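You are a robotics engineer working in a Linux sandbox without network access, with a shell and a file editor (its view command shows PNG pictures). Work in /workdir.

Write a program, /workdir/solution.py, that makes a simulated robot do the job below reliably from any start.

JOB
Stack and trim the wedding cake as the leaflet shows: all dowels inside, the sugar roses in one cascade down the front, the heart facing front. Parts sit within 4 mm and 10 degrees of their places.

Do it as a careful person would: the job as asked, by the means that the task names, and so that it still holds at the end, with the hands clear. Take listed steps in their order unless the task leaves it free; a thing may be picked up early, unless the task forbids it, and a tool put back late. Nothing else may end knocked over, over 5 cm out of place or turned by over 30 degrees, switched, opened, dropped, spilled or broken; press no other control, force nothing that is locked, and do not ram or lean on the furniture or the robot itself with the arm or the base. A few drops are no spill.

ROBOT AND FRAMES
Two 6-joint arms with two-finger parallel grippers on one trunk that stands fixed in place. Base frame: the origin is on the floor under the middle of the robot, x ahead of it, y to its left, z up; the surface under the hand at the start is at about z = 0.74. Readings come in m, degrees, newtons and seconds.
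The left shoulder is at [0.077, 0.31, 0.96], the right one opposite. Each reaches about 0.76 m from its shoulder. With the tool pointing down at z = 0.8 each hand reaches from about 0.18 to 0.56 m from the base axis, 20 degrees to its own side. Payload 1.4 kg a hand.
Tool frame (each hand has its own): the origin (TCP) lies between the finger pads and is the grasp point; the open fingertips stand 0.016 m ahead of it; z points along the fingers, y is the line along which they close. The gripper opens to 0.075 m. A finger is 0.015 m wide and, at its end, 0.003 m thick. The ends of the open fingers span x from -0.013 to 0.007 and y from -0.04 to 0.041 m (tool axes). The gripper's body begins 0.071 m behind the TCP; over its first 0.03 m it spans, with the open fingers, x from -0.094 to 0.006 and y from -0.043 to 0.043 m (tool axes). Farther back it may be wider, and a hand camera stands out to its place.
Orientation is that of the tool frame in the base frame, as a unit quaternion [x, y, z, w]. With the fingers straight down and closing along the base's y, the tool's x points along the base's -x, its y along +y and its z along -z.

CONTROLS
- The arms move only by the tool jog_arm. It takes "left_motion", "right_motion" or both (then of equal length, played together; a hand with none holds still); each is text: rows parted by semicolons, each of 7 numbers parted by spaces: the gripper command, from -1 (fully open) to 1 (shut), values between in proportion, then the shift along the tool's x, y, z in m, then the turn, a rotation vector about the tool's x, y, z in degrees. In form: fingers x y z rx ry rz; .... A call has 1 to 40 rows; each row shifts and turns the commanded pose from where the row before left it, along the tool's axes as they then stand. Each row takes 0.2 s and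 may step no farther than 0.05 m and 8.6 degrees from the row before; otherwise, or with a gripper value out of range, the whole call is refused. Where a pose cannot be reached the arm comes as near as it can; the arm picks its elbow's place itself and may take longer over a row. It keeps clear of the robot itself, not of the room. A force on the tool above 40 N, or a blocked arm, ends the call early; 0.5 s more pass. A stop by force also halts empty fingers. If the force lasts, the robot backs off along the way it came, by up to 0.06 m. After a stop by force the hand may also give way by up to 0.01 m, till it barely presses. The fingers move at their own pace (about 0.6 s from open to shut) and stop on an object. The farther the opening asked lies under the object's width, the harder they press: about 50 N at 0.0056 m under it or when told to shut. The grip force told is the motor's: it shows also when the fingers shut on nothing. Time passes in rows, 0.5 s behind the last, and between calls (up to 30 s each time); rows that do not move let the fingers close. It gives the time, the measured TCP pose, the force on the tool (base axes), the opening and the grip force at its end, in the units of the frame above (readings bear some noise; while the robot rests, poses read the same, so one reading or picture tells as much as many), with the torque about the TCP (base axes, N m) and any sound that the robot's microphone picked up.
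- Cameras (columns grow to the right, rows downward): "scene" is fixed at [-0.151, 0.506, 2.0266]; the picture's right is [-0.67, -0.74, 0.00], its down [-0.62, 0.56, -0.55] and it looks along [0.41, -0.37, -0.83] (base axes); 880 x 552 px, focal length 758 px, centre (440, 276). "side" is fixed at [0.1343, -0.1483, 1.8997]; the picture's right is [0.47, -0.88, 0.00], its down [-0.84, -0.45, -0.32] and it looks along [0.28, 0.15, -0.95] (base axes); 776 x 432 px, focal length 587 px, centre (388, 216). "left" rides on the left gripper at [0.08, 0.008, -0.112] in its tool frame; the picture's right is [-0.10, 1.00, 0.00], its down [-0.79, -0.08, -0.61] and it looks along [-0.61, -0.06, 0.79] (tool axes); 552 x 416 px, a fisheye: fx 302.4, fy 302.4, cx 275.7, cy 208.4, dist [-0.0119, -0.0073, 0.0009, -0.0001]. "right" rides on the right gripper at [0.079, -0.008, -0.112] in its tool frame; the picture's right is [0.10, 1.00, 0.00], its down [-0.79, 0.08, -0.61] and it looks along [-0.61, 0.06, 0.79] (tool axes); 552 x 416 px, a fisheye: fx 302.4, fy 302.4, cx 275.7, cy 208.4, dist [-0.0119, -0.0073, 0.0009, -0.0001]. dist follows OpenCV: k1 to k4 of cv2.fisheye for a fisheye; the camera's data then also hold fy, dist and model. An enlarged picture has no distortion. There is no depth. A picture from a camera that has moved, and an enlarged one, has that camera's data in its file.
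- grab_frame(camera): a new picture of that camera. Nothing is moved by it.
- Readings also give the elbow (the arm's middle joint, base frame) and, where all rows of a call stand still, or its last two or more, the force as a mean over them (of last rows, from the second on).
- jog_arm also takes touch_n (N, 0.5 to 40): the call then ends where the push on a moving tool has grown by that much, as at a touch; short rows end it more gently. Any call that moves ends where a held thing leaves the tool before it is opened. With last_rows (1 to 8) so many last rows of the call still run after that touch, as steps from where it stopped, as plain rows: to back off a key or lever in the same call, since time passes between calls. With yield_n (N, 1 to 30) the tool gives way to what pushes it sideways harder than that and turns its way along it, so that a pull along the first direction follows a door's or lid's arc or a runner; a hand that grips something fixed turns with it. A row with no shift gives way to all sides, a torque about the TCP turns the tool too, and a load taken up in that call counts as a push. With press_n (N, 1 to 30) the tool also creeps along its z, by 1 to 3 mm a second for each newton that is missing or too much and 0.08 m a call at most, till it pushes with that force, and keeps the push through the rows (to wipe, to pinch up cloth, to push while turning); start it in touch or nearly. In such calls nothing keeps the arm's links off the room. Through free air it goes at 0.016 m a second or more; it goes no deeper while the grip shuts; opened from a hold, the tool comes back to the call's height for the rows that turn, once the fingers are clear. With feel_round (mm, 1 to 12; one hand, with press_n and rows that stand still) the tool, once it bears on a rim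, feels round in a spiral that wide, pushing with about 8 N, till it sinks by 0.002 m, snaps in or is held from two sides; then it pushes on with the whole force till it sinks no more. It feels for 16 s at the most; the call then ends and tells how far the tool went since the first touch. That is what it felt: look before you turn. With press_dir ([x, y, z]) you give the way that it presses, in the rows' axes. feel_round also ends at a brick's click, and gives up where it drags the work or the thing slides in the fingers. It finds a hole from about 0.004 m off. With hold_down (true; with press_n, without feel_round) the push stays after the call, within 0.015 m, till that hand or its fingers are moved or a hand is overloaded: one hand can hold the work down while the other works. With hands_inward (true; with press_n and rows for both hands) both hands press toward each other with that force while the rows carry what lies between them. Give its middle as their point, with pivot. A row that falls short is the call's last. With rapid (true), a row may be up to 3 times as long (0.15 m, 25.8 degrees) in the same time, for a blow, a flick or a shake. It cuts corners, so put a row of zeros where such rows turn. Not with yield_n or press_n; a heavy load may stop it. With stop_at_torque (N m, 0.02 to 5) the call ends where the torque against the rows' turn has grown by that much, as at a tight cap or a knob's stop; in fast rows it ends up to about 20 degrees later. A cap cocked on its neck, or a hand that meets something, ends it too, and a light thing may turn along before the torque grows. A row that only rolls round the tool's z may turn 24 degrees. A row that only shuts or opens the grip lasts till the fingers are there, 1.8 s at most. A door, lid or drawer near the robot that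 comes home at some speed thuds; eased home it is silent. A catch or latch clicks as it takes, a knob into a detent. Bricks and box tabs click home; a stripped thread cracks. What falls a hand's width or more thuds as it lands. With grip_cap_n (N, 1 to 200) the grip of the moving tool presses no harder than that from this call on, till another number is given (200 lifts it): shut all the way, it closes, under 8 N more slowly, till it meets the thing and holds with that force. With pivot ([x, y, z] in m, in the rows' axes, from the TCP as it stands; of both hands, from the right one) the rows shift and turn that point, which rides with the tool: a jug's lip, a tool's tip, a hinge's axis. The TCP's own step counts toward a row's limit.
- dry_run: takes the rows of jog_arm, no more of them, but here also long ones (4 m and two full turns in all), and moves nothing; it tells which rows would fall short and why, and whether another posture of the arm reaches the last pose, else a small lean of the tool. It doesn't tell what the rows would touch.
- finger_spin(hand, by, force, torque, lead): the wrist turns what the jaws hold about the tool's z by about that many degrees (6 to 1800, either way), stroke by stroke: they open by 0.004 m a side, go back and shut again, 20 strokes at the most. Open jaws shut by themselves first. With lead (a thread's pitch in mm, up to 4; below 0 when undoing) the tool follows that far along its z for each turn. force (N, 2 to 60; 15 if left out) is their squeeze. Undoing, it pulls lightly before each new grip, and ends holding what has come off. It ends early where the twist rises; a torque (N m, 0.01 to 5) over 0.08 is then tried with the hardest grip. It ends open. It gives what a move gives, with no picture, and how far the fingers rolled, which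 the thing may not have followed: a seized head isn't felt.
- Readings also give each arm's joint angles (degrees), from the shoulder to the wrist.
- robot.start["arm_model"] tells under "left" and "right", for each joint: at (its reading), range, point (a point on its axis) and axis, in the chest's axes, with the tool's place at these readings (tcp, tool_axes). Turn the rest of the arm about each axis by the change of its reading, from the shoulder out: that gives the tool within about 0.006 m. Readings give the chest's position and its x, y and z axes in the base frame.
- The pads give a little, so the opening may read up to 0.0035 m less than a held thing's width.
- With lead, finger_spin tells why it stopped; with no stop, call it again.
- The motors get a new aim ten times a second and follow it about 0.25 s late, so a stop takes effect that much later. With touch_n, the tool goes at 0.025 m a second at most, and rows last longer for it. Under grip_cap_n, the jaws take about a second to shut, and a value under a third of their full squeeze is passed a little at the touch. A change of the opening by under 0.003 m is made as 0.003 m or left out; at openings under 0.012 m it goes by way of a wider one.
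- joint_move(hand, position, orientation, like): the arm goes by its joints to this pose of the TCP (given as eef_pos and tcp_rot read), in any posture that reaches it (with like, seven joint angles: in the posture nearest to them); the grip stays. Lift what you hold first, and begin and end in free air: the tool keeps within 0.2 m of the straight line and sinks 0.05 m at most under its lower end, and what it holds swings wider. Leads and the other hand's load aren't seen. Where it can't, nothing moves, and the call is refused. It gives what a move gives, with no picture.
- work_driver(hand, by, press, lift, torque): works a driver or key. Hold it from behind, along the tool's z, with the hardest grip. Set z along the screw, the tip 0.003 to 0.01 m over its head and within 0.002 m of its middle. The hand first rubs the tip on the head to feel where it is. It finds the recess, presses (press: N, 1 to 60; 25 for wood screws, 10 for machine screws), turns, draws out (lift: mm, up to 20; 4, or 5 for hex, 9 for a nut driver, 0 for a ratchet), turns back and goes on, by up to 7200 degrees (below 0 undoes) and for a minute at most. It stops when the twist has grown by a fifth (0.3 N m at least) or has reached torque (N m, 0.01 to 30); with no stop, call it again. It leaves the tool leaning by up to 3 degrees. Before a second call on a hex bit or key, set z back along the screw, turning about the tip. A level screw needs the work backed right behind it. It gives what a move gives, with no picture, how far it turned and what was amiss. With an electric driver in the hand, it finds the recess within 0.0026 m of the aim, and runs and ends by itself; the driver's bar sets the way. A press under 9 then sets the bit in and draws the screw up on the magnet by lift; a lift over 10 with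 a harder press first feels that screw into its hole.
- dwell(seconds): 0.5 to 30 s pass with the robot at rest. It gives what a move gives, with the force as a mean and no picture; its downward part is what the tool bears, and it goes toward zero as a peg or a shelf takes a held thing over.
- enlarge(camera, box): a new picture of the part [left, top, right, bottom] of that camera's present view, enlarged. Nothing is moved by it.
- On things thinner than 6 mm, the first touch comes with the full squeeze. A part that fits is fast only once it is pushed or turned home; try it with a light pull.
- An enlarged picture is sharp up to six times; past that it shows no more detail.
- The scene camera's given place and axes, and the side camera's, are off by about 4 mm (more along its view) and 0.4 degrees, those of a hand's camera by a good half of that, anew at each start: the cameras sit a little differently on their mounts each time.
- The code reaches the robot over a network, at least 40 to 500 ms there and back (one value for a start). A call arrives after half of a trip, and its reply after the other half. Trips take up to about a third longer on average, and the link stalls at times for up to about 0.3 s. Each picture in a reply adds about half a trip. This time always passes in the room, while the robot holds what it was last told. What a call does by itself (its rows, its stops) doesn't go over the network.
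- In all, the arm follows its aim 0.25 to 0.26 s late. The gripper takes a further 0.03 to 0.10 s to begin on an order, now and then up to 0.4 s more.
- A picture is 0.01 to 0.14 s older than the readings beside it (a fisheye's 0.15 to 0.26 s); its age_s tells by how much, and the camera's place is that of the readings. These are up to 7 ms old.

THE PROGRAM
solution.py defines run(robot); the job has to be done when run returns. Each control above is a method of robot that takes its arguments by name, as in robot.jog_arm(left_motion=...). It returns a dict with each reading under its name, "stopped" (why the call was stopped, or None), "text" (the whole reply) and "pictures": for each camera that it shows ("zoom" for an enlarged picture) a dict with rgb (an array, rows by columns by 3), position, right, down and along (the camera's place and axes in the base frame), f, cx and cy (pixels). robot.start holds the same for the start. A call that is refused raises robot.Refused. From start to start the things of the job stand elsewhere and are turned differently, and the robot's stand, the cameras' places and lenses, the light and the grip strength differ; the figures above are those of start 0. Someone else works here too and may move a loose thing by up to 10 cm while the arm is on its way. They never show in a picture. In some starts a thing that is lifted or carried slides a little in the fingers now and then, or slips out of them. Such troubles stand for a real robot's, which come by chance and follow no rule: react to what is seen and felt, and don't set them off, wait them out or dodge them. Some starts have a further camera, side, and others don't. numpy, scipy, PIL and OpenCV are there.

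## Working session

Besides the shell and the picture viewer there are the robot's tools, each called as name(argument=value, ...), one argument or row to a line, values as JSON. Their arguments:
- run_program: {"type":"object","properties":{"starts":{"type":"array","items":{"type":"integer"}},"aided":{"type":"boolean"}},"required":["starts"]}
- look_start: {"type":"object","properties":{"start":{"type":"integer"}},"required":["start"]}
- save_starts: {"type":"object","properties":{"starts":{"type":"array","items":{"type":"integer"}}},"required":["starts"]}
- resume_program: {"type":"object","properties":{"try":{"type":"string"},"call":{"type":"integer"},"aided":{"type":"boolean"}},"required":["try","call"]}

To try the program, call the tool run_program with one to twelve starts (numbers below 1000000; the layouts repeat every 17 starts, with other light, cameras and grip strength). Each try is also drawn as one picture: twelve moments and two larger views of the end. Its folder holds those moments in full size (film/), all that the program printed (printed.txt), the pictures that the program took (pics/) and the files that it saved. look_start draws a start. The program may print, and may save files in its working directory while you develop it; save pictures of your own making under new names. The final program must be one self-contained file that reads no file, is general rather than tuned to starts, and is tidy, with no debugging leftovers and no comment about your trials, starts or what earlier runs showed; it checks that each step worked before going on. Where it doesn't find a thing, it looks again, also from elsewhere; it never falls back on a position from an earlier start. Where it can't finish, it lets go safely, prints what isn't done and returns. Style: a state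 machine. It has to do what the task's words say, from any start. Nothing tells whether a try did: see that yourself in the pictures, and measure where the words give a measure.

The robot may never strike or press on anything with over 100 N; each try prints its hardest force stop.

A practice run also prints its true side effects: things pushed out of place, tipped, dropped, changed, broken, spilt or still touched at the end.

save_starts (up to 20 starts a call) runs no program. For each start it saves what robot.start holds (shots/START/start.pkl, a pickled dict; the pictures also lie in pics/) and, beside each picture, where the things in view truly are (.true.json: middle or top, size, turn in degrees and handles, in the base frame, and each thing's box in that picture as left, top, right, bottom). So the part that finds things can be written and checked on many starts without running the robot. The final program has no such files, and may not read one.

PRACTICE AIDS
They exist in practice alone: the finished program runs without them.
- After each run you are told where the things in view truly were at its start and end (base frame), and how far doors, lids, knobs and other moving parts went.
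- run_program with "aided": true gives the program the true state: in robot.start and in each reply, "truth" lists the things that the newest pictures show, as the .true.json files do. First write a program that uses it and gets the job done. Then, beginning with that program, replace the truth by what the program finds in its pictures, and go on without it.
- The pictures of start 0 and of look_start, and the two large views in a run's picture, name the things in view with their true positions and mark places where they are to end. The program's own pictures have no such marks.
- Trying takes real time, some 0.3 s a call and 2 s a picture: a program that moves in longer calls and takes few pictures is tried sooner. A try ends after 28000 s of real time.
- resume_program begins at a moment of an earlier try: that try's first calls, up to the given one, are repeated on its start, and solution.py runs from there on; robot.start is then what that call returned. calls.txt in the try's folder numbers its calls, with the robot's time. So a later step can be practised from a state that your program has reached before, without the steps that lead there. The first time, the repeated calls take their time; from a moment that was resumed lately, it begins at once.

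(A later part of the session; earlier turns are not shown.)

```bash
cd /workdir && cat src/h_plan.py src/i_see.py
```

```text
# ----------------------------------------------------------------------------------------------
# Planning: how to hold a part, and which way to go
# ----------------------------------------------------------------------------------------------
def gaps(obstacles, tools, balls, far=0.1):
    """For each tool pose, the least distance of the balls from the obstacles and the table."""
    centres = np.einsum("...ij,nj->...ni", tools[..., :3, :3], balls[:, :3]) + tools[..., None, :3, 3]
    return (np.minimum(obstacles.clearance(centres, far), centres[..., 2] - TABLE) - balls[:, 3]).min(-1)


def eyes_of(arm, tools):
    return tools[..., :3, :3] @ arm.lens.eye + tools[..., :3, 3]


def strain(arm, tools):
    """A cost for each tool pose that grows as the joints near their limits, or the arm its full stretch."""
    joints = joints_of(arm.root, tools)
    room = np.minimum(np.minimum(joints - JOINT_LOW, JOINT_HIGH - joints).min(-1), 1 + joints[..., 2] ** 2 / 130)
    return np.where(room > 3, 4 * ramp(room, 28, 0) ** 2 + (abs(joints[..., 5]) / 100) ** 2, np.inf)


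def pose_costs(arm, obstacles, tools, opening):
    """Strain and nearness to the obstacles, for tool poses whose last axis runs along one short move."""
    cost = strain(arm, tools).max(-1)
    possible = np.isfinite(cost)
    gap = gaps(obstacles, tools[possible], gripper_balls(opening)).min(-1, initial=1)
    cost[possible] += np.where(gap > 0.002, 4 * ramp(gap, 0.016, 0) ** 2, np.inf)
    return cost


def shade(obstacles, point, eyes):
    """From 0 to 1: how much the obstacles stand between each eye and a point on a surface."""
    sight = point + unit(eyes - point)[..., None, :] * np.arange(0.024, 0.14, 0.005)[:, None]
    return ramp(obstacles.clearance(sight).min(-1), 0.005, 0)


Plan = namedtuple("Plan", "cost arm part hold slot grasp spin")
LEANS = np.arange(16, 73, 4)


def placing_costs(world, arm, part, hold, slot, grasps):
    """For each of the tool's poses relative to the part, the cost of setting the part into the slot."""
    obstacles = world.obstacles(part)
    tools = np.stack([raised(slot.pose @ grasps, height) for height in (slot.let_go, slot.depth, slot.depth + 0.01)], -3)
    cost = pose_costs(arm, obstacles, tools, hold.width + 0.01)
    if slot.is_hole:
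        cost += 3 * shade(obstacles, slot.mouth, eyes_of(arm, tools[..., 1, :, :]))
    return cost + world.whim(cost.shape)


def plan_spin(world, arm, part, hold, slot, spin):
    """For a part that is already held, the turn about its own axis with which it lands best."""
    spins = spin + np.arange(0, 360, part.period)
    grasps = np.array([upright((0, 0, 0), spin) @ inverse(part.offset) for spin in spins])
    return spins[placing_costs(world, arm, part, hold, slot, grasps).argmin()]


def plan_move(world, arm, part, hold, slot):
    """The best grasp of this kind for this arm, and the turn about its own axis with which the part lands in the slot."""
    headings, leans = np.array(hold.headings), LEANS[LEANS >= hold.least_lean]
    grasps = np.array([[hand_pose(polar(-hold.short, heading, hold.height), heading, lean) for heading in headings] for lean in leans])
    tools = np.stack([raised(part.pose @ grasps, height) for height in (0, 0.03)], -3)
    pick = pose_costs(arm, world.obstacles(part), tools, hold.opening) + world.whim(grasps.shape[:2]) + hold.cost
    place = placing_costs(world, arm, part, hold, slot, grasps) + ((leans[:, None] - hold.lean) / 18) ** 2
    if slot.host is not None:
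        place += 8 * ramp(leans, 52, 68)[:, None]    # the hand's camera would not see the cake
    spins = headings - headings[:, None]
    total = np.where(spins % part.period == 0, pick[:, :, None] + place[:, None], np.inf)
    lean, start, end = np.unravel_index(total.argmin(), total.shape)
    return Plan(total.min(), arm, part, hold, slot, grasps[lean, start], spins[start, end])


def best_move(world, arms, parts, slot):
    plans = [plan_move(world, arm, part, hold, slot) for arm in arms for part in parts for hold in part.holds]
    return min(plans, key=lambda plan: plan.cost)


def free_spots(world, part):
    """Upright poses on the table for the part, place by place, the nearest first."""
    grid = np.array([(x, y, TABLE + 0.015) for x in np.arange(0.26, 0.69, 0.07) for y in np.arange(-0.42, 0.43, 0.07)])
    grid = grid[world.obstacles(part).clearance(grid, 0.2) > max(part.radius, 0.015) + 0.045]
    for x, y, _ in [part.place] * (part.carrier is None) + list(grid[np.argsort(length(grid - part.place))]):
        yield [Slot(part.name, None, upright([x, y, TABLE + part.rise], yaw)) for yaw in range(0, part.period, 15)]


def plan_detour(world, arms, part, slot, stops, limit):
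    """The first leg of a way by a stop from which the part can be taken up better, or None.

    stops: groups of slots, the most welcome first. The search ends when a way costs less than half the limit.
    """
    home, best = (part.offset, part.carrier), None
    for extra, group in enumerate(stops):
        for stop in group:
            part.put(stop.seat, stop.host)
            onward = best_move(world, arms, [part], slot).cost + 0.12 * extra
            part.put(*home)
            if onward < limit:
                first = best_move(world, arms, [part], stop)
                if onward + first.cost < limit:
                    best, limit = first, onward + first.cost
        if best is not None and limit < 1 + 0.2 * extra:
            break
    return best


def plan_posts(world, arm, slot, holder, tool):
    """Poses, the best first, from which this arm's camera sees the slot from the side while the other hand works there."""
    options = [(heading, distance, *slant) for heading in ANY_HEADING for distance in (0.24, 0.27, 0.3, 0.33, 0.36, 0.4)
               for slant in ((35, 32), (45, 23), (52, 20))]
    headings, distances, leans, slopes = np.array(options).T
    eyes = slot.mouth + polar(-distances, headings, distances * np.tan(np.radians(slopes)))
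    tools = np.array([hand_pose(eye, heading, lean) @ pose(-arm.lens.eye) for eye, heading, lean in zip(eyes, headings, leans)])
    heading, obstacles, balls = heading_and_lean(tool)[0], world.obstacles(), gripper_balls(WIDE_OPEN)
    aside = wrap(heading - headings) * np.sign(arm.root[1])
    cost = strain(arm, tools) + ((aside - 85) / 25) ** 2 + 8 * abs(distances - 0.3) + ((leans - 43) / 12) ** 2 + world.whim(len(tools))
    tools, eyes, cost = (values[cost < 15] for values in (tools, eyes, cost))
    hand = holder.bulk() + holder.bulk(tool) + holder.bulk(pose(polar(-0.05, heading, 0.04)) @ tool)
    cost += 8 * shade(obstacles, slot.mouth + 0.002 * UP, eyes) + 20 * ramp(gaps(obstacles, tools, balls), 0.045, 0.01)
    cost += 8 * ramp(gaps(hand, tools, balls, 0.14), 0.07, 0.0)
    note('post', np.sort(cost)[:4], np.array(heading_and_lean(tools[cost.argmin()])))
    return tools[np.argsort(cost)[:15]]


def within_reach(arm, tool):
    """The tool pose, drawn in toward the shoulder as far as the arm needs."""
    inward = unit((arm.root - tool[:3, 3]) * [1, 1, 0])
    options = np.array([pose(distance * inward) @ tool for distance in np.arange(0, 0.25, 0.01)])
    return options[np.argmax(joints_of(arm.root, options)[:, 2] > 38)]


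def plan_standoff(arm, goal, obstacles, target):
    """A pose near the goal with the target in view, and with room for the error of an arm that has not yet seen where it is."""
    shifts = np.array([polar(aside, heading, up) for aside in (0, 0.02, 0.04, 0.07) for heading in range(0, 360, 45) for up in (0, 0.02, 0.04)])
    tools = np.array([pose(shift) @ goal for shift in shifts])
    off_centre = np.degrees(np.arccos(unit(target - eyes_of(arm, tools)) @ goal[:3, :3] @ arm.lens.axes[2]))
    cost = np.minimum(strain(arm, tools), 20) / 2 + 10 * ramp(gaps(obstacles, tools, arm.balls()), 0.026, 0) + 25 * length(shifts)
    return tools[np.argmin(cost + 6 * ramp(off_centre, 29, 44))]


def plan_retreat(arm, obstacles):
    """A short straight way out from between the things, within the plane of the fingers."""
    heading = heading_and_lean(arm.pose)[0]
    ways = [(polar(-np.cos(slope), heading, np.sin(slope)), lean) for lean in (0, 10, -10) for slope in np.radians([60, 90, 35, 10])]
    tools = np.array([[pose(0.06 * share * way) @ arm.pose @ pose(axes=turned([0, -share * lean, 0])) for share in (1 / 3, 2 / 3, 1)]
                      for way, lean in ways])
    cost = np.minimum(strain(arm, tools[:, -1]), 20) + 5 * ramp(gaps(obstacles, tools, arm.balls()), 0.02, -0.005).sum(1)
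    return tools[np.argmin(cost + [abs(lean) / 10 for _, lean in ways]), -1]


def plan_route(arm, goal, obstacles, lowest=0.0):
    """Via poses that bring the hand and what it holds to the goal with the most room for the least detour."""
    start, balls = arm.pose, arm.balls()
    ends = gaps(obstacles, np.array([start, goal]), balls)
    angles = np.array([heading_and_lean(start), heading_and_lean(goal)])
    routes = [[goal]] if abs(angles[1, 0] - angles[0, 0]) < 90 and not lowest else []
    for height in max(start[2, 3], goal[2, 3], lowest) + np.array([0, 0.03, 0.06, 0.1, 0.14, 0.19, 0.25]):
        for bulge in (0, 0.08):
            vias = []
            for share in np.linspace(0, 1, 5):
                place = start[:3, 3] + share * (goal[:3, 3] - start[:3, 3])
                place = [place[0] - bulge * (0 < share < 1), place[1], height]
                vias.append(within_reach(arm, hand_pose(place, *(angles[0] + share * (angles[1] - angles[0])))))
            routes.append([*vias, goal])

    def cost(route):
        path = np.array([step for a, b in zip([start, *route], route) for step in between(a, b, 0.015, 5)])
        away = [length(path[:, :3, 3] - end[:3, 3]) for end in (start, goal)]
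        wanted = np.minimum(0.04, np.minimum(ends[0] + 0.4 * away[0], ends[1] + 0.4 * away[1]) - 0.002)
        joints = joints_of(arm.root, path)
        beyond = np.maximum(JOINT_LOW + 3 - joints, joints - JOINT_HIGH + 3).clip(0).max()
        lack = (wanted - gaps(obstacles, path, balls)).clip(0).max()
        return 60 * lack + 0.1 * beyond + length(np.diff(path[:, :3, 3], axis=0)).sum()

    return min(routes, key=cost)


# ----------------------------------------------------------------------------------------------
# Keeping track of the things
# ----------------------------------------------------------------------------------------------
class Watch:
    """Updates the world, and the arms' corrections, from pictures."""

    def __init__(self, world, fixed, arms):
        self.world, self.fixed, self.arms = world, fixed, arms

    def screened(self, view, thing):
        """The view without the parts in which a hand, its load or a nearer thing may hide the thing."""
        distance = np.inf if thing.offset is None else length((thing.base.place - view.eye)[:2])
        models = [other.placed() for other in self.world.standing(thing.base)
                  if length((other.place - view.eye)[:2]) < distance and other is not self.world.leaflet]
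        loads = [part.placed() for arm in self.arms for part in arm.parts]
        return view.behind(models + loads + [arm.gripper() for arm in self.arms])

    def search(self, camera, view, thing, centre, span):
        """Looks for the thing around a point. Returns whether it was found."""
        for guess in likely_poses(self.screened(view, thing), thing, centre, span, 3):
            bulk = thing.whole().bulk()
            small = bulk * view.f / length(guess[:3, 3] - view.eye) < 70
            closer = camera.look(carry(guess, thing.model.solids[0].middle), 1.5 * bulk) if small else view
            placed, quality = best_pose(self.screened(closer, thing), thing, guess, camera.slack)
            if quality > thing.sure and tilt_of(placed) < 3 * camera.slack[1] + 1:
                self.accept(camera, closer, thing, placed)
                return True
        return False

    def accept(self, camera, view, thing, placed):
        """Things stand upright on the table: any tilt or wrong height in what a hand's camera sees is the arm's."""
        eye = carry(camera.pose, camera.lens.eye)
        axis = np.cross(placed[:3, 2], UP)
        level = pose(eye) @ pose(axes=turned(unit(axis) * tilt_of(placed))) @ pose(-eye)
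        level = raised(level, TABLE + thing.rise - (level @ placed)[2, 3])
        seen = level @ placed
        if camera in self.arms:
            camera.correct(level)
        if thing.offset is not None:
            turn = yaw_of(seen) - yaw_of(thing.pose)
            seen = seen @ upright((0, 0, 0), wrap(turn, thing.period) - turn)
        thing.put(upright(seen[:3, 3], yaw_of(seen)))
        if thing is self.world.block:
            view = copy.copy(view)
            view.move(level)
            self.sort_roses(view)

    def survey(self, things, cameras):
        """Looks for the things all over the table, with one camera after the other."""
        for camera in cameras:
            missing = [thing for thing in things if thing.offset is None and thing.footprint is not None]
            view = camera.look() if missing else None
            for thing in missing:
                before = camera.pose
                if self.search(camera, view, thing, (0.5, 0.0), 0.68):
                    view.move(camera.pose @ inverse(before))

    def place_leaflet(self):
        """The leaflet only has to be kept clear of; if no camera shows it, that goes for all the room close behind the cake."""
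        cake, leaflet = self.world.large.place, self.world.leaflet
        for camera in (*self.fixed, *self.arms):
            placed, quality = find_leaflet(camera.look(), leaflet, cake)
            if quality > 0.75:
                return leaflet.put(placed)
        return leaflet.put(upright([cake[0] + 0.18, cake[1], TABLE]))

    def locate(self, arm, thing):
        """Finds a standing thing from where the hand is, also if it has been moved."""
        view, before = arm.look(), thing.pose
        clear, shift = self.screened(view, thing), 0.008 + 0.045 * length(thing.place - view.eye)
        placed, quality = seek(clear, thing.whole(), [before], (shift,) * 3 + (3,) * 3)
        if not thing.is_reference:
            placed, quality = best_turn(clear, thing, placed, arm.slack)
        if quality > thing.sure and thing.is_reference:
            arm.correct(before @ inverse(placed))
        elif quality > thing.sure:
            self.accept(arm, view, thing, placed)
        elif thing.is_reference:
            any(self.search(camera, camera.look(), thing, thing.place, 0.16) for camera in (*self.fixed, arm))
            if length(thing.place - before[:3, 3]) > 0.025:
                raise Trouble(f"the {thing.name} has been moved")
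            thing.put(before)
            raise Trouble(f"the {thing.name} is not in sight")
        elif not self.search(arm, view, thing, thing.place, 0.16):
            thing.put(None)
            raise Trouble(f"the {thing.name} is not where it was")

    def register(self, arm, thing):
        """Corrects the arm's pose by a thing that it has just located."""
        view = self.screened(arm.look(), thing)
        placed, quality = fit(view, thing.whole(), thing.pose, (0.004,) * 3 + (1.0,) * 3, 0.005)
        if quality < thing.sure:
            placed, quality = best_of((placed, quality), seek(view, thing.whole(), [thing.pose], (0.006,) * 3 + (1.5,) * 3))
        if quality < 0.75 * thing.sure:
            raise Trouble(f"the {thing.name} is not in sight")
        arm.correct(thing.pose @ inverse(placed))

    def orbit(self, arm, view, tier):
        """The round cake looks alike from all sides: only the holes tell how far around it the hand is."""
        view = self.screened(view, tier)
        placed = fit(view, self.world.cake_around(tier).moved(inverse(tier.pose)), tier.pose, (0.004,) * 3 + (1.0, 1.0, 0.1), 0.006)[0]
        placed = placed @ upright((0, 0, 0), turn_by_holes(view, tier, placed, np.arange(-10, 10.1, 0.25)))
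        note('orbit', arm.name, '%.1f' % yaw_of(placed @ inverse(tier.pose)))
        return tier.pose @ inverse(placed)

    def see_together(self, holder, watcher, part, slot, rough):
        """Corrects the poses of both arms, and the part's place in the fingers, by how both see it over the cake."""
        at = (part.foot + slot.mouth) / 2 + 0.25 * part.height * UP
        radius = max(0.7 * part.height, 0.05, 1.7 * part.radius) + 0.6 * length(part.foot - slot.mouth) + 0.015 * rough
        views = [holder.look() if part.soft else holder.look(at, radius), watcher.look(at, radius)]
        if rough and slot.is_hole:
            for arm, view, error in [(arm, view, self.orbit(arm, view, slot.host)) for arm, view in zip((holder, watcher), views)]:
                arm.correct(error)
                view.move(error)
        bare = [view.behind([arm.gripper() for arm in self.arms], 0.001) for view in views]
        cake, tool, axis = self.world.cake_around(slot.host), holder.pose, pose(slot.host.place)
        spread, around = ((0.004,) * 3 + (2.0,) * 3, 2.0) if rough else ((0.002,) * 3 + (0.7,) * 3, 0.3)
        soft = 0.02 if part.soft else 1e-6
        sight = unit(part.foot - bare[1].eye)    # the watcher cannot tell well how far off the part is along this line

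        def settle(offset):
            sights = [(view.behind([part.model.moved(tool @ offset)], 0.003 if rough else 0.001), cake) for view in bare]
            sights += [(view, part.model + cake.moved(inverse(tool @ offset), 0)) for view in bare]

            def changes(values):
                hand = axis @ upright((0, 0, 0), values[18]) @ inverse(axis) @ nudged(tool, values) @ inverse(tool)
                return hand, nudged(axis, values[6:]) @ inverse(axis), nudged(np.eye(4), values[12:]) @ offset, 1 + values[19:21]

            def place(values):
                hand, eye, grasp, scales = changes(values)
                held = tool @ grasp @ stretched(scales)
                return [inverse(hand), inverse(eye), held, inverse(eye) @ pose(values[21] * sight) @ hand @ held]

            spreads = (*spread, 0.002, 0.002, 0.002, 0.3, 0.3, around, 0.0015, 0.0005, 0.0015, 1, 3, 1, around, soft, soft, 0.004)
            reach = np.array([0.008, 0.003, 0.005, 0.008] if rough else [0.004, 0.003, 0.004, 0.004])
            values, qualities = adjust(sights, place, spreads, reach)
            return qualities, changes(values)

        qualities, found = settle(part.offset)
        if qualities[3] < 0.7:
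            side = copy.copy(bare[1])
            side.move(inverse(tool))
            pivots = [pose(axes=turned([0, angle, 0])) for angle in (0, -6, 6, -12, 12, -20, 20, -30, 30)]
            trial = settle(seek(side, part.model.moved(part.offset), pivots, (0.008, 0.0005, 0.008, 1, 5, 1))[0] @ part.offset)
            note('SEEK', qualities * 10, trial[0] * 10)
            if trial[0].sum() > qualities.sum() + 0.15:
                qualities, found = trial
        _ST['both'] = qualities, found  # note(
        if np.any(qualities < ([0.35, 0.35, 0.1, 0.1] if rough else [0.35, 0.35, 0.3, 0.6 * part.sure])):
            raise Trouble(f"the {part.name} is not seen over the cake")
        holder.correct(found[0])
        watcher.correct(found[1])
        part.put(found[2], holder).reshape(part.scales * found[3])

    def off_seat(self, cameras, part, slot):
        """How high a part that was let go stands over its seat and by what right angle it is turned from it.

        None if none of the cameras sees it there. A dowel that is all the way in does not show.
        """
        cake = self.world.large
        for camera in cameras:
            view = camera.look(slot.mouth, max(0.06, 1.7 * part.radius))
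            clear = self.screened(view, cake)
            placed, quality = fit(clear, cake.whole(), cake.pose, (0.002,) * 3 + (0.3,) * 3, 0.004)
            if quality < cake.sure:
                placed = best_of((placed, quality), seek(clear, cake.whole(), [cake.pose], (0.008,) * 3 + (1.0,) * 3))[0]
            view.move(cake.pose @ inverse(placed))
            view, trials = view.behind([arm.gripper() for arm in self.arms]), []
            for height, turn in itertools.product(np.arange(0, slot.depth + 0.004, 0.004), range(0, part.period, 90)):
                guess = slot.pose @ upright(height * UP, turn)
                model = part.model + slot.host.model.moved(inverse(guess) @ slot.host.pose, 0)
                placed, quality = fit(view, model, guess, (0.0005, 0.0005, 0.002, 0.5, 0.5, 2), 0.003)
                trials.append((placed, quality - 0.1 * bool(turn), turn))
            placed, quality, turn = best_of(*trials)
            height = placed[2, 3] - slot.pose[2, 3]
            note('heights', np.array([t[1] for t in trials[:9]]) * 10, 'best %.2f at %.1f yaw %.1f' % (quality, 1000 * height, wrap(yaw_of(placed) - yaw_of(slot.pose))), camera.name)
            if quality > (0.85 if height > 0.003 or turn else 0.5) * part.sure:
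                if part.soft:
                    self.measure_dents(view, part, placed)
                return height, turn
            if "dowel" in part.name:
                return 0.0, 0
        note('UNSEEN')
        return None

    @staticmethod
    def measure_dents(view, tier, placed):
        """A tier stays a little narrower where it was gripped, and its holes move with that."""
        values, (quality,) = adjust([(view, tier.model)], lambda values: [nudged(placed, values) @ stretched(1 + values[6:])],
                                    (0.0007, 0.0007, 0.0005, 0.3, 0.3, 2, 0.02, 0.02), 0.005)
        note('dents', tier.scales * 100, tier.scales * (1 + values[6:]) * 100, 'q %.2f' % quality)
        if quality > tier.sure:
            tier.reshape(tier.scales * (1 + values[6:]))

    def sort_roses(self, view):
        """Names the roses in the flower block by their colour; the two that look most so are pink."""
        roses = self.world.roses
        for rose in set(roses) & set(self.world.block.parts):
            spots = carry(rose.pose, lathe([(3, 40), (6, 39)], sides=6))
            rose.pinkness += np.mean((view.likeness("pink", spots) - view.likeness("blue", spots)) * view.shows(view.project(spots)))
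        for rank, rose in enumerate(sorted(roses, key=lambda rose: -rose.pinkness)):
            rose.name = "pink rose" if rank < 2 else "blue rose"
```

```bash
cd /workdir && cat runs/050_start1023/printed.txt | tail -30; ls runs/050_start1023; cat tools/lg.sh; grep -n "plan\|In step\|===" runs/050_start1023/log.txt | cut -c1-160 | tail -80
```

```text
In step 'align': the pink rose is not seen over the cake.
In step 'align': the pink rose is not seen over the cake.
In step 'align': the pink rose is not seen over the cake.
In step 'align': the pink rose is not seen over the cake.
In step 'enter': the pink rose is not seen over the cake.
In step 'carry': the heart has slipped out of the fingers.
In step 'choose': no arm can bring the heart on the small tier.
In step 'choose': no arm can bring the heart on the small tier.
In step 'choose': no arm can bring the heart on the small tier.
In step 'choose': no arm can bring the heart on the small tier.
In step 'choose': no arm can bring the heart on the small tier.
In step 'choose': no arm can bring the heart on the small tier.
In step 'choose': no arm can bring the heart on the small tier.
In step 'choose': no arm can bring the heart on the small tier.
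Not done: heart on the small tier.
calls.txt
ck
film
film.png
fits.pkl
log.txt
moves.pkl
pics
printed.txt
solution.py
texts.txt
#!/bin/bash
# lg.sh run from to [grep -v pattern]
f=$(ls -d /workdir/runs/$1)/log.txt
awk -v a=$2 -v b=$3 '{n=substr($0,2,index($0," ")); match($0,/^\[ *[0-9]+/); n=substr($0,2,RLENGTH-1)+0; if(n>=a&&n<=b) print}' $f | grep -v "${4:-XXXX}" | sed 's/  */ /g; s/\[ /[/g; s/ \]/]/g; s/ tier//; s/see_//' | cut -c1-${W:-150}
708:[551   779] ===== align
712:[554   781] ===== enter
715:[557   784] PRINT In step 'enter': the pink rose is not seen over the cake.
716:[557   784] ===== recover
718:[558   786] ===== carry
735:[570   803] ===== align
742:[576   808] ===== enter
746:[579   810] ===== seat
748:[580   813] ===== release
750:[582   817] ===== check
753:[584   821] ===== choose
754:[584   821] plan blue rose True right 0.9 [ 8.3 44. ] 0
755:[584   821] ===== approach
758:[586   828] ===== grip
769:[595   840] ===== carry
784:[606   855] ===== align
788:[609   858] ===== enter
792:[612   861] ===== seat
794:[613   863] ===== release
796:[615   867] ===== check
799:[617   872] ===== choose
800:[617   872] plan pink rose True right 1.2 [-1.2 44. ] 20
801:[617   872] ===== approach
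804:[619   877] ===== grip
815:[628   889] ===== carry
830:[639   904] ===== align
834:[642   907] ===== enter
838:[645   909] ===== seat
840:[646   912] ===== release
842:[648   916] ===== check
845:[650   920] ===== choose
846:[650   920] plan blue rose True right 0.8 [-10.4  44. ] 70
847:[650   920] ===== approach
850:[652   926] ===== grip
861:[661   938] ===== carry
877:[672   954] ===== align
881:[675   957] ===== enter
886:[678   959] ===== seat
888:[679   962] ===== release
890:[681   966] ===== check
893:[683   971] ===== choose
894:[683   971] plan heart True right 2.6 [-68.  48.] 180
895:[683   971] ===== approach
898:[685   978] ===== grip
909:[694   992] ===== carry
912:[695   996] PRINT In step 'carry': the heart has slipped out of the fingers.
913:[695   996] ===== recover
914:[695   996] ===== survey
943:[773  1126] ===== choose
944:[773  1126] PRINT In step 'choose': no arm can bring the heart on the small tier.
945:[773  1126] ===== recover
946:[773  1126] ===== survey
947:[773  1126] ===== choose
948:[773  1126] PRINT In step 'choose': no arm can bring the heart on the small tier.
949:[773  1126] ===== recover
950:[773  1126] ===== survey
951:[773  1126] ===== choose
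952:[773  1126] PRINT In step 'choose': no arm can bring the heart on the small tier.
953:[773  1126] ===== recover
954:[773  1126] ===== survey
955:[773  1126] ===== choose
956:[773  1126] PRINT In step 'choose': no arm can bring the heart on the small tier.
957:[773  1126] ===== recover
958:[773  1126] ===== survey
959:[773  1126] ===== choose
960:[773  1126] PRINT In step 'choose': no arm can bring the heart on the small tier.
961:[773  1126] ===== recover
962:[773  1126] ===== survey
963:[773  1126] ===== choose
964:[773  1126] PRINT In step 'choose': no arm can bring the heart on the small tier.
965:[773  1126] ===== recover
966:[773  1126] ===== survey
967:[773  1126] ===== choose
968:[773  1126] PRINT In step 'choose': no arm can bring the heart on the small tier.
969:[773  1126] ===== recover
970:[773  1126] ===== survey
971:[773  1126] ===== choose
972:[773  1126] PRINT In step 'choose': no arm can bring the heart on the small tier.
973:[773  1126] ===== give_up
974:[773  1126] ===== finish
```

```bash
cd /workdir && cat tools/dev.py; cat build.sh; cat tools/ovm.py
```

```text
# ---- development logging (not part of the final program)
import os, pickle, time as _time
np.set_printoptions(precision=1, suppress=True, linewidth=220)
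_TXT=open('texts.txt','w'); _LOG=open('log.txt','w'); _ST={'t':0,'n':0,'pic':0,'robot':None}; _MOVES=[]
def note(*a): print('[%3d %5.0f]'%(_ST['n'],_ST['t']),*a,file=_LOG,flush=True)
class _Robot:
    def __init__(s,r): s._r=r; s.start=r.start; s.Refused=r.Refused
    def __getattr__(s,k):
        f=getattr(s._r,k)
        def g(**kw):
            o=f(**kw); _ST['n']+=1; _ST['t']=o.get('time',_ST['t'])
            if k not in('enlarge','grab_frame'): print(_ST['n'],k,repr(o.get('stopped')),o.get('text','').replace('\n',' // '),file=_TXT,flush=True)
            if o.get('stopped'): note('STOP',o['stopped'][:110])
            for w in ('thud','click','crack'):
                if w in o.get('text',''): note('SOUND',[l for l in o['text'].split('\n') if w in l])
            if 'truth' in o: _ST['truth']=o['truth']
            if k in('jog_arm','dwell'): _ST['last']=o
            return o
        return g
_fit=fit; _adjust=adjust; _FITS={}
def adjust(sights,place,spread,reach):
    v,Q=_adjust(sights,place,spread,reach)
    for (view,model),T,q in zip(sights,place(v),Q):
        eye=carry(inverse(T),view.eye); X=model.edges(eye,5*length(eye-model.solids[0].middle)/view.f)[0]
        if len(X):
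            u=view.project(carry(T,X)); _FITS.setdefault(getattr(view,'n',0),[]).append((q,u[view.shows(u)].astype(np.float16),len(sights)))
    return v,Q
def fit(view,model,guess,spread,reach):
    T,q=_fit(view,model,guess,spread,reach)
    _ST['fit']=(q,(T[:3,3]-guess[:3,3])*1000,turn_of(unit(T[:3,:3].T).T@unit(guess[:3,:3].T))); return T,q
_seek=seek
def seek(view,model,guesses,spread,rounds=2):
    T,q=_seek(view,model,guesses,spread,rounds); guess=guesses[0]
    _ST['fit']=(q,(T[:3,3]-guess[:3,3])*1000,turn_of(unit(T[:3,:3].T).T@unit(guess[:3,:3].T))); return T,q
_bt=best_turn
def best_turn(view,thing,placed,slack):
    T,q=_bt(view,thing,placed,slack); _ST['fit']=(q,*_ST['fit'][1:]); return T,q
_look=Camera.look
def _l(c,*a):
    v=_look(c,*a); v.n=_ST['n']; return v
Camera.look=_l
def _wrap(cls,name,fmt,static=False):
    f=getattr(cls,name)
    def g(*a,**k):
        try: r=f(*a,**k)
        except Trouble as e: note(name,'TROUBLE',e,*(_F() if name!='see_together' else [_ST['both'][0]*10])); raise
        m=fmt(r,*a,**k)
        if m is not None: note(name,*m)
        return r
    setattr(cls,name,staticmethod(g) if static else g)
_F=lambda:('q %.2f'%_ST['fit'][0],_ST['fit'][1],_ST['fit'][2])
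_wrap(Watch,'locate',lambda r,s,a,t:(a.name,t.name,*_F(),'at',t.place*1000,'%.1f'%yaw_of(t.pose),'corr',a.shift*1000,turn_of(a.twist)))
_wrap(Watch,'search',lambda r,s,c,v,t,*a:(c.name,t.name,(t.place*1000,round(yaw_of(t.pose))) if r else None,'q %.2f'%_ST.get('fit',[0])[0]))
_wrap(Watch,'register',lambda r,s,a,t:(a.name,t.name,*_F()))
_wrap(Watch,'see_together',lambda r,s,h,w,p,*k:('q',(_ST['both'][0]*100).astype(int),'sq',p.scales*100,'off',(inverse(p.offset)[:3,3])*1000,'lean %.1f'%(180-tilt_of(p.offset)),'H',turn_of(_ST['both'][1][0][:3,:3])))
_wrap(Arm,'close',lambda r,a,f:(a.name,'w %.1f'%(a.opening*1000),_ST['last'][a.name+'_finger_force']))
_go=Arm.go
def _g(a,*goals,**k):
    q0=joints_of(a.root,a.reading); r=_go(a,*goals,**k); e=inverse(goals[-1])@a.pose
    _MOVES.append((a.name,_ST['n'],q0,joints_of(a.root,a.as_read(goals[-1])),joints_of(a.root,a.command),joints_of(a.root,a.reading),[p.name for p in a.parts],k.get('free',True),r,a.load,a.root))
    note('  go',a.name,len(goals),goals[-1][:3,3]*1000,np.array(heading_and_lean(goals[-1])),'err',(a.pose[:3,3]-goals[-1][:3,3])*1000,'%.1f'%length(turn_of(e[:3,:3])),'w %.1f'%(a.opening*1000),*(['F',np.array(_ST['last'][a.name+'_force'])] if not k.get('free',True) else [])); return r
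Arm.go=_g
import sys,types,glob
_M=types.ModuleType('sol'); sys.modules['sol']=_M
for _c in (View,Solid,Model,Thing,Slot,World,Camera,Arm,Watch,Job,Hold,Plan): _c.__module__='sol'; setattr(_M,_c.__name__,_c)
View.__getstate__=lambda s:{**s.__dict__,'colours':None,'hidden':None}
View.__copy__=lambda s:(lambda v:(v.__dict__.update(s.__dict__),v)[1])(View.__new__(View))
class _P(pickle.Pickler):
    def persistent_id(s,o): return 'robot' if isinstance(o,_Robot) else None
class _U(pickle.Unpickler):
    def persistent_load(s,i): return _ST['robot']
os.makedirs('ck',exist_ok=True)
def _state(name):
    f=getattr(Job,name)
    def g(job,*a):
        note('=====',name); _ST['job']=job
        with open('ck/%d.pkl'%_ST['n'],'wb') as o: _P(o).dump((name,job))
        return f(job,*a)
    g.__name__=name; setattr(Job,name,g)
for _n in 'survey choose approach grip set_down carry align enter seat release check press recover finish give_up put_back pick_up'.split():
    if hasattr(Job,_n): _state(_n)
def _snap(name):
    f=getattr(Watch,name)
    def g(*a,**k):
        if _ST.get('job') and not os.path.exists('ck/%d.pkl'%_ST['n']):
            with open('ck/%d.pkl'%_ST['n'],'wb') as o: _P(o).dump((name,_ST['job']))
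        return f(*a,**k)
    setattr(Watch,name,g)
for _n in ('locate','see_together','off_seat'): _snap(_n)
def restore(path):
    name,job=_U(open(path,'rb')).load(); W=World(); _ST['n']=int(os.path.basename(path)[:-4])
    for old,new in zip(job.world.things,W.things):
        for k,v in new.__dict__.items():
            if k not in('carrier','offset','parts','name','pinkness','scales','done') or not hasattr(old,k): setattr(old,k,v)
    for t in job.world.things:
        if t.__dict__.get('squash',1)!=1: t.scales=np.where(abs(polar(1,[45,135])@t.offset[1,:3])>0.7,t.squash,1); t.squash=1
        t.reshape(t.scales)
    for s in [*job.todo,job.slot,job.origin]:
        if s is not None and 'seat' in s.__dict__: s.plain_seat=s.__dict__.pop('seat')
    steps=job.world.leaflet_steps()[-len(job.todo):] if job.todo else []
    if [s.kind for s in steps]==[s.kind for s in job.todo]:
        for old,new in zip(job.todo,steps): old.__dict__.update(new.__dict__)
    for k,v in W.__dict__.items():
        if not hasattr(job.world,k): setattr(job.world,k,v)
    for k,v in Job(_ST['robot0']).__dict__.items():
        if not hasattr(job,k): setattr(job,k,v)
    job.robot=_ST['robot']
    if job.hold is None and job.part is not None: job.hold=job.part.holds[0]
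    return name,job
_print=print
def print(*a,**k):
    if 'file' not in k: note('PRINT',*a)
    _print(*a,**k)
_run=run
def run(robot):
    t0=_time.process_time(); R=_ST['robot']=_Robot(robot); _ST['robot0']=types.SimpleNamespace(start=pickle.load(open(glob.glob('/workdir/shots/*/start.pkl')[0],'rb')))
    try:
        if robot.start.get('time',0)>1:
            name,job=restore(open('/workdir/resume.txt').read().strip()); open('offset.txt','w').write(str(_ST['n']))
            if 'experiment' in globals(): experiment(job,R)
            else: job.run(getattr(job,name))
        else: _run(R)
    finally:
        note('cpu %.0f'%(_time.process_time()-t0)); pickle.dump(_FITS,open('fits.pkl','wb')); pickle.dump(_MOVES,open('moves.pkl','wb'))
#!/bin/bash
# build.sh [final] : assemble solution.py
cd /workdir
if [ "$1" = final ]; then cat src/*.py > solution.py; else cat src/*.py $1 tools/dev.py > solution.py; fi
python -c "compile(open('/workdir/solution.py').read(),'s','exec')"
"""ovm.py cols size run:n run:n ... : pictures from several runs with fitted edges"""
import sys,pickle,glob,cv2,numpy as np
sys.path.insert(0,'/workdir/tools'); from mont import mont; from ov import pic_files
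ims=[]; S=int(sys.argv[2])
for a in sys.argv[3:]:
    r,ns=a.split(':'); run=glob.glob('/workdir/runs/'+r)[0]; F=pickle.load(open(run+'/fits.pkl','rb')); P=pic_files(run)
    for n in map(int,ns.split(',')):
        if n not in P: print('no picture',a,n); continue
        im=cv2.imread(P[n]); k=S/max(im.shape[1],im.shape[0]*4/3); im=cv2.resize(im,None,fx=k,fy=k,interpolation=cv2.INTER_AREA if k<1 else cv2.INTER_CUBIC); L=F.get(n,[])
        if any(l[2]>1 for l in L): L=[l for l in L if l[2]>1][:2]
        elif L: L=[max(L,key=lambda x:x[0])]
        for (q,u,_),c in zip(L,[(0,0,255),(0,200,0)]):
            for p in u.astype(float): cv2.circle(im,tuple(np.round(((p+.5)*k-.5)*16).astype(int)),9,c,-1,cv2.LINE_AA,4)
        if P[n].endswith(('left.png','right.png','zoom.png')) and '-' not in sys.argv[1]: im=im[::-1,::-1].copy()
        cv2.putText(im,'%s:%d '%(r[-3:],n)+' '.join('%.2f'%l[0] for l in L),(4,14),0,0.5,(0,255,255),1); ims.append(im)
cv2.imwrite('/workdir/my/m1.png',mont(ims[:16],abs(int(sys.argv[1]))))
```

```bash
cd /workdir && W=170 tools/lg.sh 050_start1023 683 773 | head -60; echo; W=190 tools/lg.sh 050_start1023 478 582 "  go\|post" | head -90
```

```text
[683 971] go left 1 [270. 440. 1040.] [-25. 15.] err [1.6 1. -2.6] 0.4 w 75.0
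[683 971] ===== choose
[683 971] plan heart True right 2.6 [-68. 48.] 180
[683 971] ===== approach
[684 978] go right 6 [455.5 -446.4 865.2] [-68. 48.] err [1.5 -1.6 2.] 0.7 w 38.1
[685 978] locate right heart q 0.77 [-2. 0.4 1.3] [-1.6 1.2 3.3] at [504. -500.1 740.] 21.7 corr [1.4 1.6 -2.2] [-1.2 1.4 2.5]
[685 978] ===== grip
[687 984] go right 6 [502.5 -496.3 794.] [-68.3 48.] err [1.2 0.5 -0.8] 0.6 w 44.1
[688 984] register right heart q 0.84 [0.1 1.6 -0.] [-0.1 -0.1 -0.5]
[689 986] go right 1 [502.5 -496.3 776.] [-68.3 48.] err [-1. -1. 0.3] 0.4 w 44.1
[690 986] register right heart q 0.89 [0.3 0.4 0.2] [-0.1 0.1 -0.1]
[690 986] grasp miss [-5.9 -1.7 -4.1]
[691 988] go right 1 [502.5 -496.3 769.] [-68.3 48.] err [-1.4 0. -1.] 0.1 w 44.1
[692 988] register right heart q 0.89 [-0.2 0.3 0.] [0.1 0. 0.]
[692 988] grasp miss [0.9 -1.2 0.5]
[693 990] close right w 21.8 15.7
[694 992] go right 1 [505. -495.9 799.] [-68.3 48.3] err [-1.8 0.9 -4.2] 1.0 w 21.8 F [0.3 -1. -3.7]
[694 992] ===== carry
[695 996] STOP stopped in row 7 (right hand): the held thing left the tool; the commanded pose is now the measured one
[695 996] go right 6 [404.5 -103. 1045.9] [90.1 48.3] err [98.8 -392. -91.3] 158.5 w 0.0
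[695 996] PRINT In step 'carry': the heart has slipped out of the fingers.
[695 996] ===== recover
[695 996] ===== survey
[696 1002] go right 6 [270. -440. 1040.] [25. 15.] err [0.5 -0.9 -0.3] 0.1 w 0.0
[700 1002] search scene heart None q 0.31
[704 1002] search side heart None q 0.43
[708 1002] search left heart None q 0.34
[712 1002] search right heart None q 0.48
[713 1026] go left 6 [300. 200. 1080.] [-15. 25.] err [1.3 0.5 0.1] 1.1 w 75.0
[717 1026] search left heart None q 0.02
[721 1026] search scene heart None q 0.33
[725 1026] search side heart None q 0.41
[726 1045] go left 6 [270. 440. 1040.] [-25. 15.] err [1.4 -2.5 2.5] 1.0 w 75.0
[727 1049] go right 6 [300. -200. 1080.] [15. 25.] err [0. -1.1 -0.6] 0.7 w 0.0
[731 1049] search right heart None q 0.00
[735 1049] search scene heart None q 0.28
[739 1049] search side heart None q 0.44
[740 1067] go right 6 [270. -440. 1040.] [25. 15.] err [-1. 0.7 0.4] 0.3 w 0.0
[741 1070] go left 6 [270. 440. 1060.] [20. 18.] err [1.3 -1.6 -0.9] 0.3 w 75.0
[745 1070] search left heart None q 0.32
[749 1070] search scene heart None q 0.28
[753 1070] search side heart None q 0.44
[754 1090] go left 6 [270. 440. 1040.] [-25. 15.] err [1.2 0.3 -0.1] 0.5 w 75.0
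[755 1094] go right 6 [270. -440. 1060.] [-20. 18.] err [0.7 0.2 0.6] 0.3 w 0.0
[759 1094] search right heart None q 0.23
[763 1094] search scene heart None q 0.29
[767 1094] search side heart None q 0.42
[768 1115] go right 6 [270. -440. 1040.] [25. 15.] err [-0.5 -1. -1.2] 0.4 w 0.0
[769 1119] go left 6 [220. 300. 1040.] [-35. 20.] err [-0.6 0.5 -0.4] 0.6 w 75.0
[772 1119] search left heart (array([325.8, -60.8, 740.]), 153) q 0.54
[773 1126] go left 6 [270. 440. 1040.] [-25. 15.] err [0.6 -1. -1.5] 0.4 w 75.0
[773 1126] ===== choose
[773 1126] PRINT In step 'choose': no arm can bring the heart on the small.
[773 1126] ===== recover
[773 1126] ===== survey
[773 1126] ===== choose
[773 1126] PRINT In step 'choose': no arm can bring the heart on the small.
[773 1126] ===== recover
[773 1126] ===== survey
[773 1126] ===== choose

[478 688] orbit right -0.7
[478 688] orbit left -0.2
[478 688] SEEK [9.3 8.9 3.4 7.] [9.3 8.8 3.2 7.3]
[478 688] together q [92 88 34 69] sq [100. 100.] off [-7.2 1.1 43.5] lean 40.7 H [-0. -0. -0.8]
[478 688] miss [0. 0.4 10.7] tilt 0.7 yaw -0.1
[478 688] ===== align
[481 691] together TROUBLE the pink rose is not seen over the cake [9. 9.2 2.7 7.5]
[481 691] PRINT In step 'align': the pink rose is not seen over the cake.
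[481 691] ===== recover
[482 694] ===== carry
[485 700] locate right large q 0.93 [0.3 0.2 0.4] [0.1 -0.2 0.1] at [404.5 -99.5 850.] 0.1 corr [2.4 0.7 -2.7] [-0.3 2. 2.]
[489 706] locate left large q 0.89 [-0.6 -1.1 -0.] [-0.1 -0. -0.] at [404.5 -99.5 850.] 0.1 corr [5.4 2.5 -1.4] [1.4 -0.5 1.]
[491 706] orbit right -0.0
[491 706] orbit left -0.0
[491 706] together q [96 91 31 72] sq [100. 100.] off [-7.1 1.1 43.3] lean 40.1 H [-0. -0. 0.]
[491 706] miss [-18.3 0.6 46.5] tilt 0.6 yaw -0.0
[494 709] orbit right -0.7
[494 709] orbit left 0.3
[494 709] SEEK [9.3 9. 3.5 6.8] [9.3 9. 3.5 7.]
[494 709] together q [93 90 34 68] sq [100. 100.] off [-7.1 1. 43.5] lean 40.6 H [-0. -0. -0.8]
[494 709] miss [0.8 1.1 11.3] tilt 0.3 yaw -0.1
[494 709] ===== align
[497 712] together q [92 90 34 77] sq [100. 100.] off [-7.1 0.9 43.4] lean 40.6 H [-0. -0.1 0.2]
[497 712] miss [0.3 -0.3 3.7] tilt 0.2 yaw 0.1
[497 712] ===== enter
[500 715] together q [75 77 35 89] sq [100. 100.] off [-7.2 0.8 43.3] lean 40.7 H [-0.1 0.1 0.]
[500 715] miss [0.9 0.6 -1.6] tilt 0.1 yaw 0.1
[503 717] together q [91 88 36 72] sq [100. 100.] off [-7.1 0.9 43.3] lean 40.7 H [0.1 0. -0.1]
[503 717] miss [0.1 -0.8 6.8] tilt 0.6 yaw 0.1
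[503 717] ===== align
[506 720] together TROUBLE the pink rose is not seen over the cake [9.1 9.1 2.9 7.3]
[506 720] PRINT In step 'align': the pink rose is not seen over the cake.
[506 720] ===== recover
[507 722] ===== carry
[510 728] locate right large q 0.92 [0.6 -0.3 0.4] [0.1 -0.3 0.1] at [404.5 -99.5 850.] 0.1 corr [2.6 0.8 -2.8] [-0.3 2.1 1.9]
[514 734] locate left large q 0.86 [1.6 0.4 2.3] [-0.3 0.1 -0.3] at [404.5 -99.5 850.] 0.1 corr [2.4 1.1 -2.2] [1. -0.2 0.7]
[516 734] orbit right -0.0
[516 734] orbit left 0.3
[516 734] together q [96 94 34 83] sq [100. 100.] off [-6.8 0.7 43.2] lean 40.6 H [-0. -0. 0.1]
[516 734] miss [-20.7 -0. 47.] tilt 0.3 yaw -0.1
[519 737] orbit right -0.8
[519 737] orbit left 0.0
[519 737] SEEK [9.4 9.1 1.8 7.] [9.4 9.1 2.1 6.7]
[519 737] together q [94 90 17 69] sq [100. 100.] off [-6.7 0.6 43.1] lean 40.8 H [-0. -0. -0.7]
[519 737] miss [0.4 -0.7 9.8] tilt 0.3 yaw 0.2
[519 737] ===== align
[522 740] together TROUBLE the pink rose is not seen over the cake [9.1 9.1 2.7 7.5]
[522 740] PRINT In step 'align': the pink rose is not seen over the cake.
[522 740] ===== recover
[523 742] ===== carry
[526 749] locate right large q 0.90 [0.1 0. -0.6] [0.1 0.1 -0.] at [404.5 -99.5 850.] 0.1 corr [2.3 0.7 -2.3] [-0.6 1.7 1.9]
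[530 754] locate left large q 0.85 [-0.3 -1. -0.8] [0.1 0.1 0.2] at [404.5 -99.5 850.] 0.1 corr [5.3 2.2 -2.4] [1.5 -0.4 1.2]
[532 754] orbit right -0.0
[532 754] orbit left -0.0
[532 754] together q [90 93 41 70] sq [100. 100.] off [-6.8 0.5 43.1] lean 40.0 H [0. 0. 0.]
[532 754] miss [-19.2 0.6 44.4] tilt 1.1 yaw -0.0
[535 758] orbit right -0.3
[535 758] orbit left -1.2
[535 758] together q [89 90 29 74] sq [100. 100.] off [-6.8 0.5 43.2] lean 40.2 H [-0. 0. -0.2]
[535 758] miss [-0.5 -0.9 12.] tilt 0.1 yaw 0.4
[535 758] ===== align
[538 760] together TROUBLE the pink rose is not seen over the cake [8.7 9.3 3. 7.4]
[538 760] PRINT In step 'align': the pink rose is not seen over the cake.
[538 760] ===== recover
[539 763] ===== carry
[542 769] locate right large q 0.90 [0.8 0. 0.6] [0.1 -0.2 0.] at [404.5 -99.5 850.] 0.1 corr [2.2 0.8 -2.3] [-0.7 1.8 1.9]
[546 775] locate left large q 0.83 [0.7 -2.8 1.7] [-0.4 -0.1 0.1] at [404.5 -99.5 850.] 0.1 corr [4.2 2.9 -3.] [1.5 0. 1.]
[548 775] orbit right -0.0
[548 775] orbit left 0.0
[548 775] SEEK [9.2 9.3 3.2 6.8] [9.2 9.3 3.2 7.]
[548 775] together q [91 93 32 68] sq [100. 100.] off [-6.8 0.6 43.2] lean 39.9 H [-0. 0. 0.]
[548 775] miss [-19.3 1.3 47.7] tilt 0.1 yaw 0.1
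[551 779] orbit right -0.3
[551 779] orbit left -0.2
[551 779] SEEK [9.2 9. 3.3 6.8] [9.2 9. 2.8 7.4]
[551 779] together q [91 90 33 68] sq [100. 100.] off [-6.8 0.5 43.3] lean 40.1 H [-0. -0. -0.2]
[551 779] miss [-0.4 0.4 9.9] tilt 0.2 yaw -0.0
[551 779] ===== align
[554 781] together q [89 92 30 81] sq [100. 100.] off [-6.8 0.5 43.3] lean 40.2 H [0.1 -0.1 0.1]
[554 781] miss [0.6 -0.3 2.8] tilt 0.1 yaw 0.0
[554 781] ===== enter
[557 784] together TROUBLE the pink rose is not seen over the cake [7.1 6.8 2.3 8.8]
[557 784] PRINT In step 'enter': the pink rose is not seen over the cake.
[557 784] ===== recover
[558 786] ===== carry
[561 793] locate right large q 0.93 [1.7 1.2 1.4] [0.3 -0.6 0.5] at [404.5 -99.5 850.] 0.1 corr [2.1 0.8 -2.5] [-0.4 2. 2.]
[565 799] locate left large q 0.83 [-3. 0.7 -4.] [0.6 0. -0.1] at [404.5 -99.5 850.] 0.1 corr [7.5 2.4 -1.1] [1.4 -0.6 1.1]
[567 799] orbit right 0.0
[567 799] orbit left -0.5
[567 799] together q [94 90 38 76] sq [100. 100.] off [-6.9 0.6 43.] lean 41.0 H [-0. -0. -0.]
```

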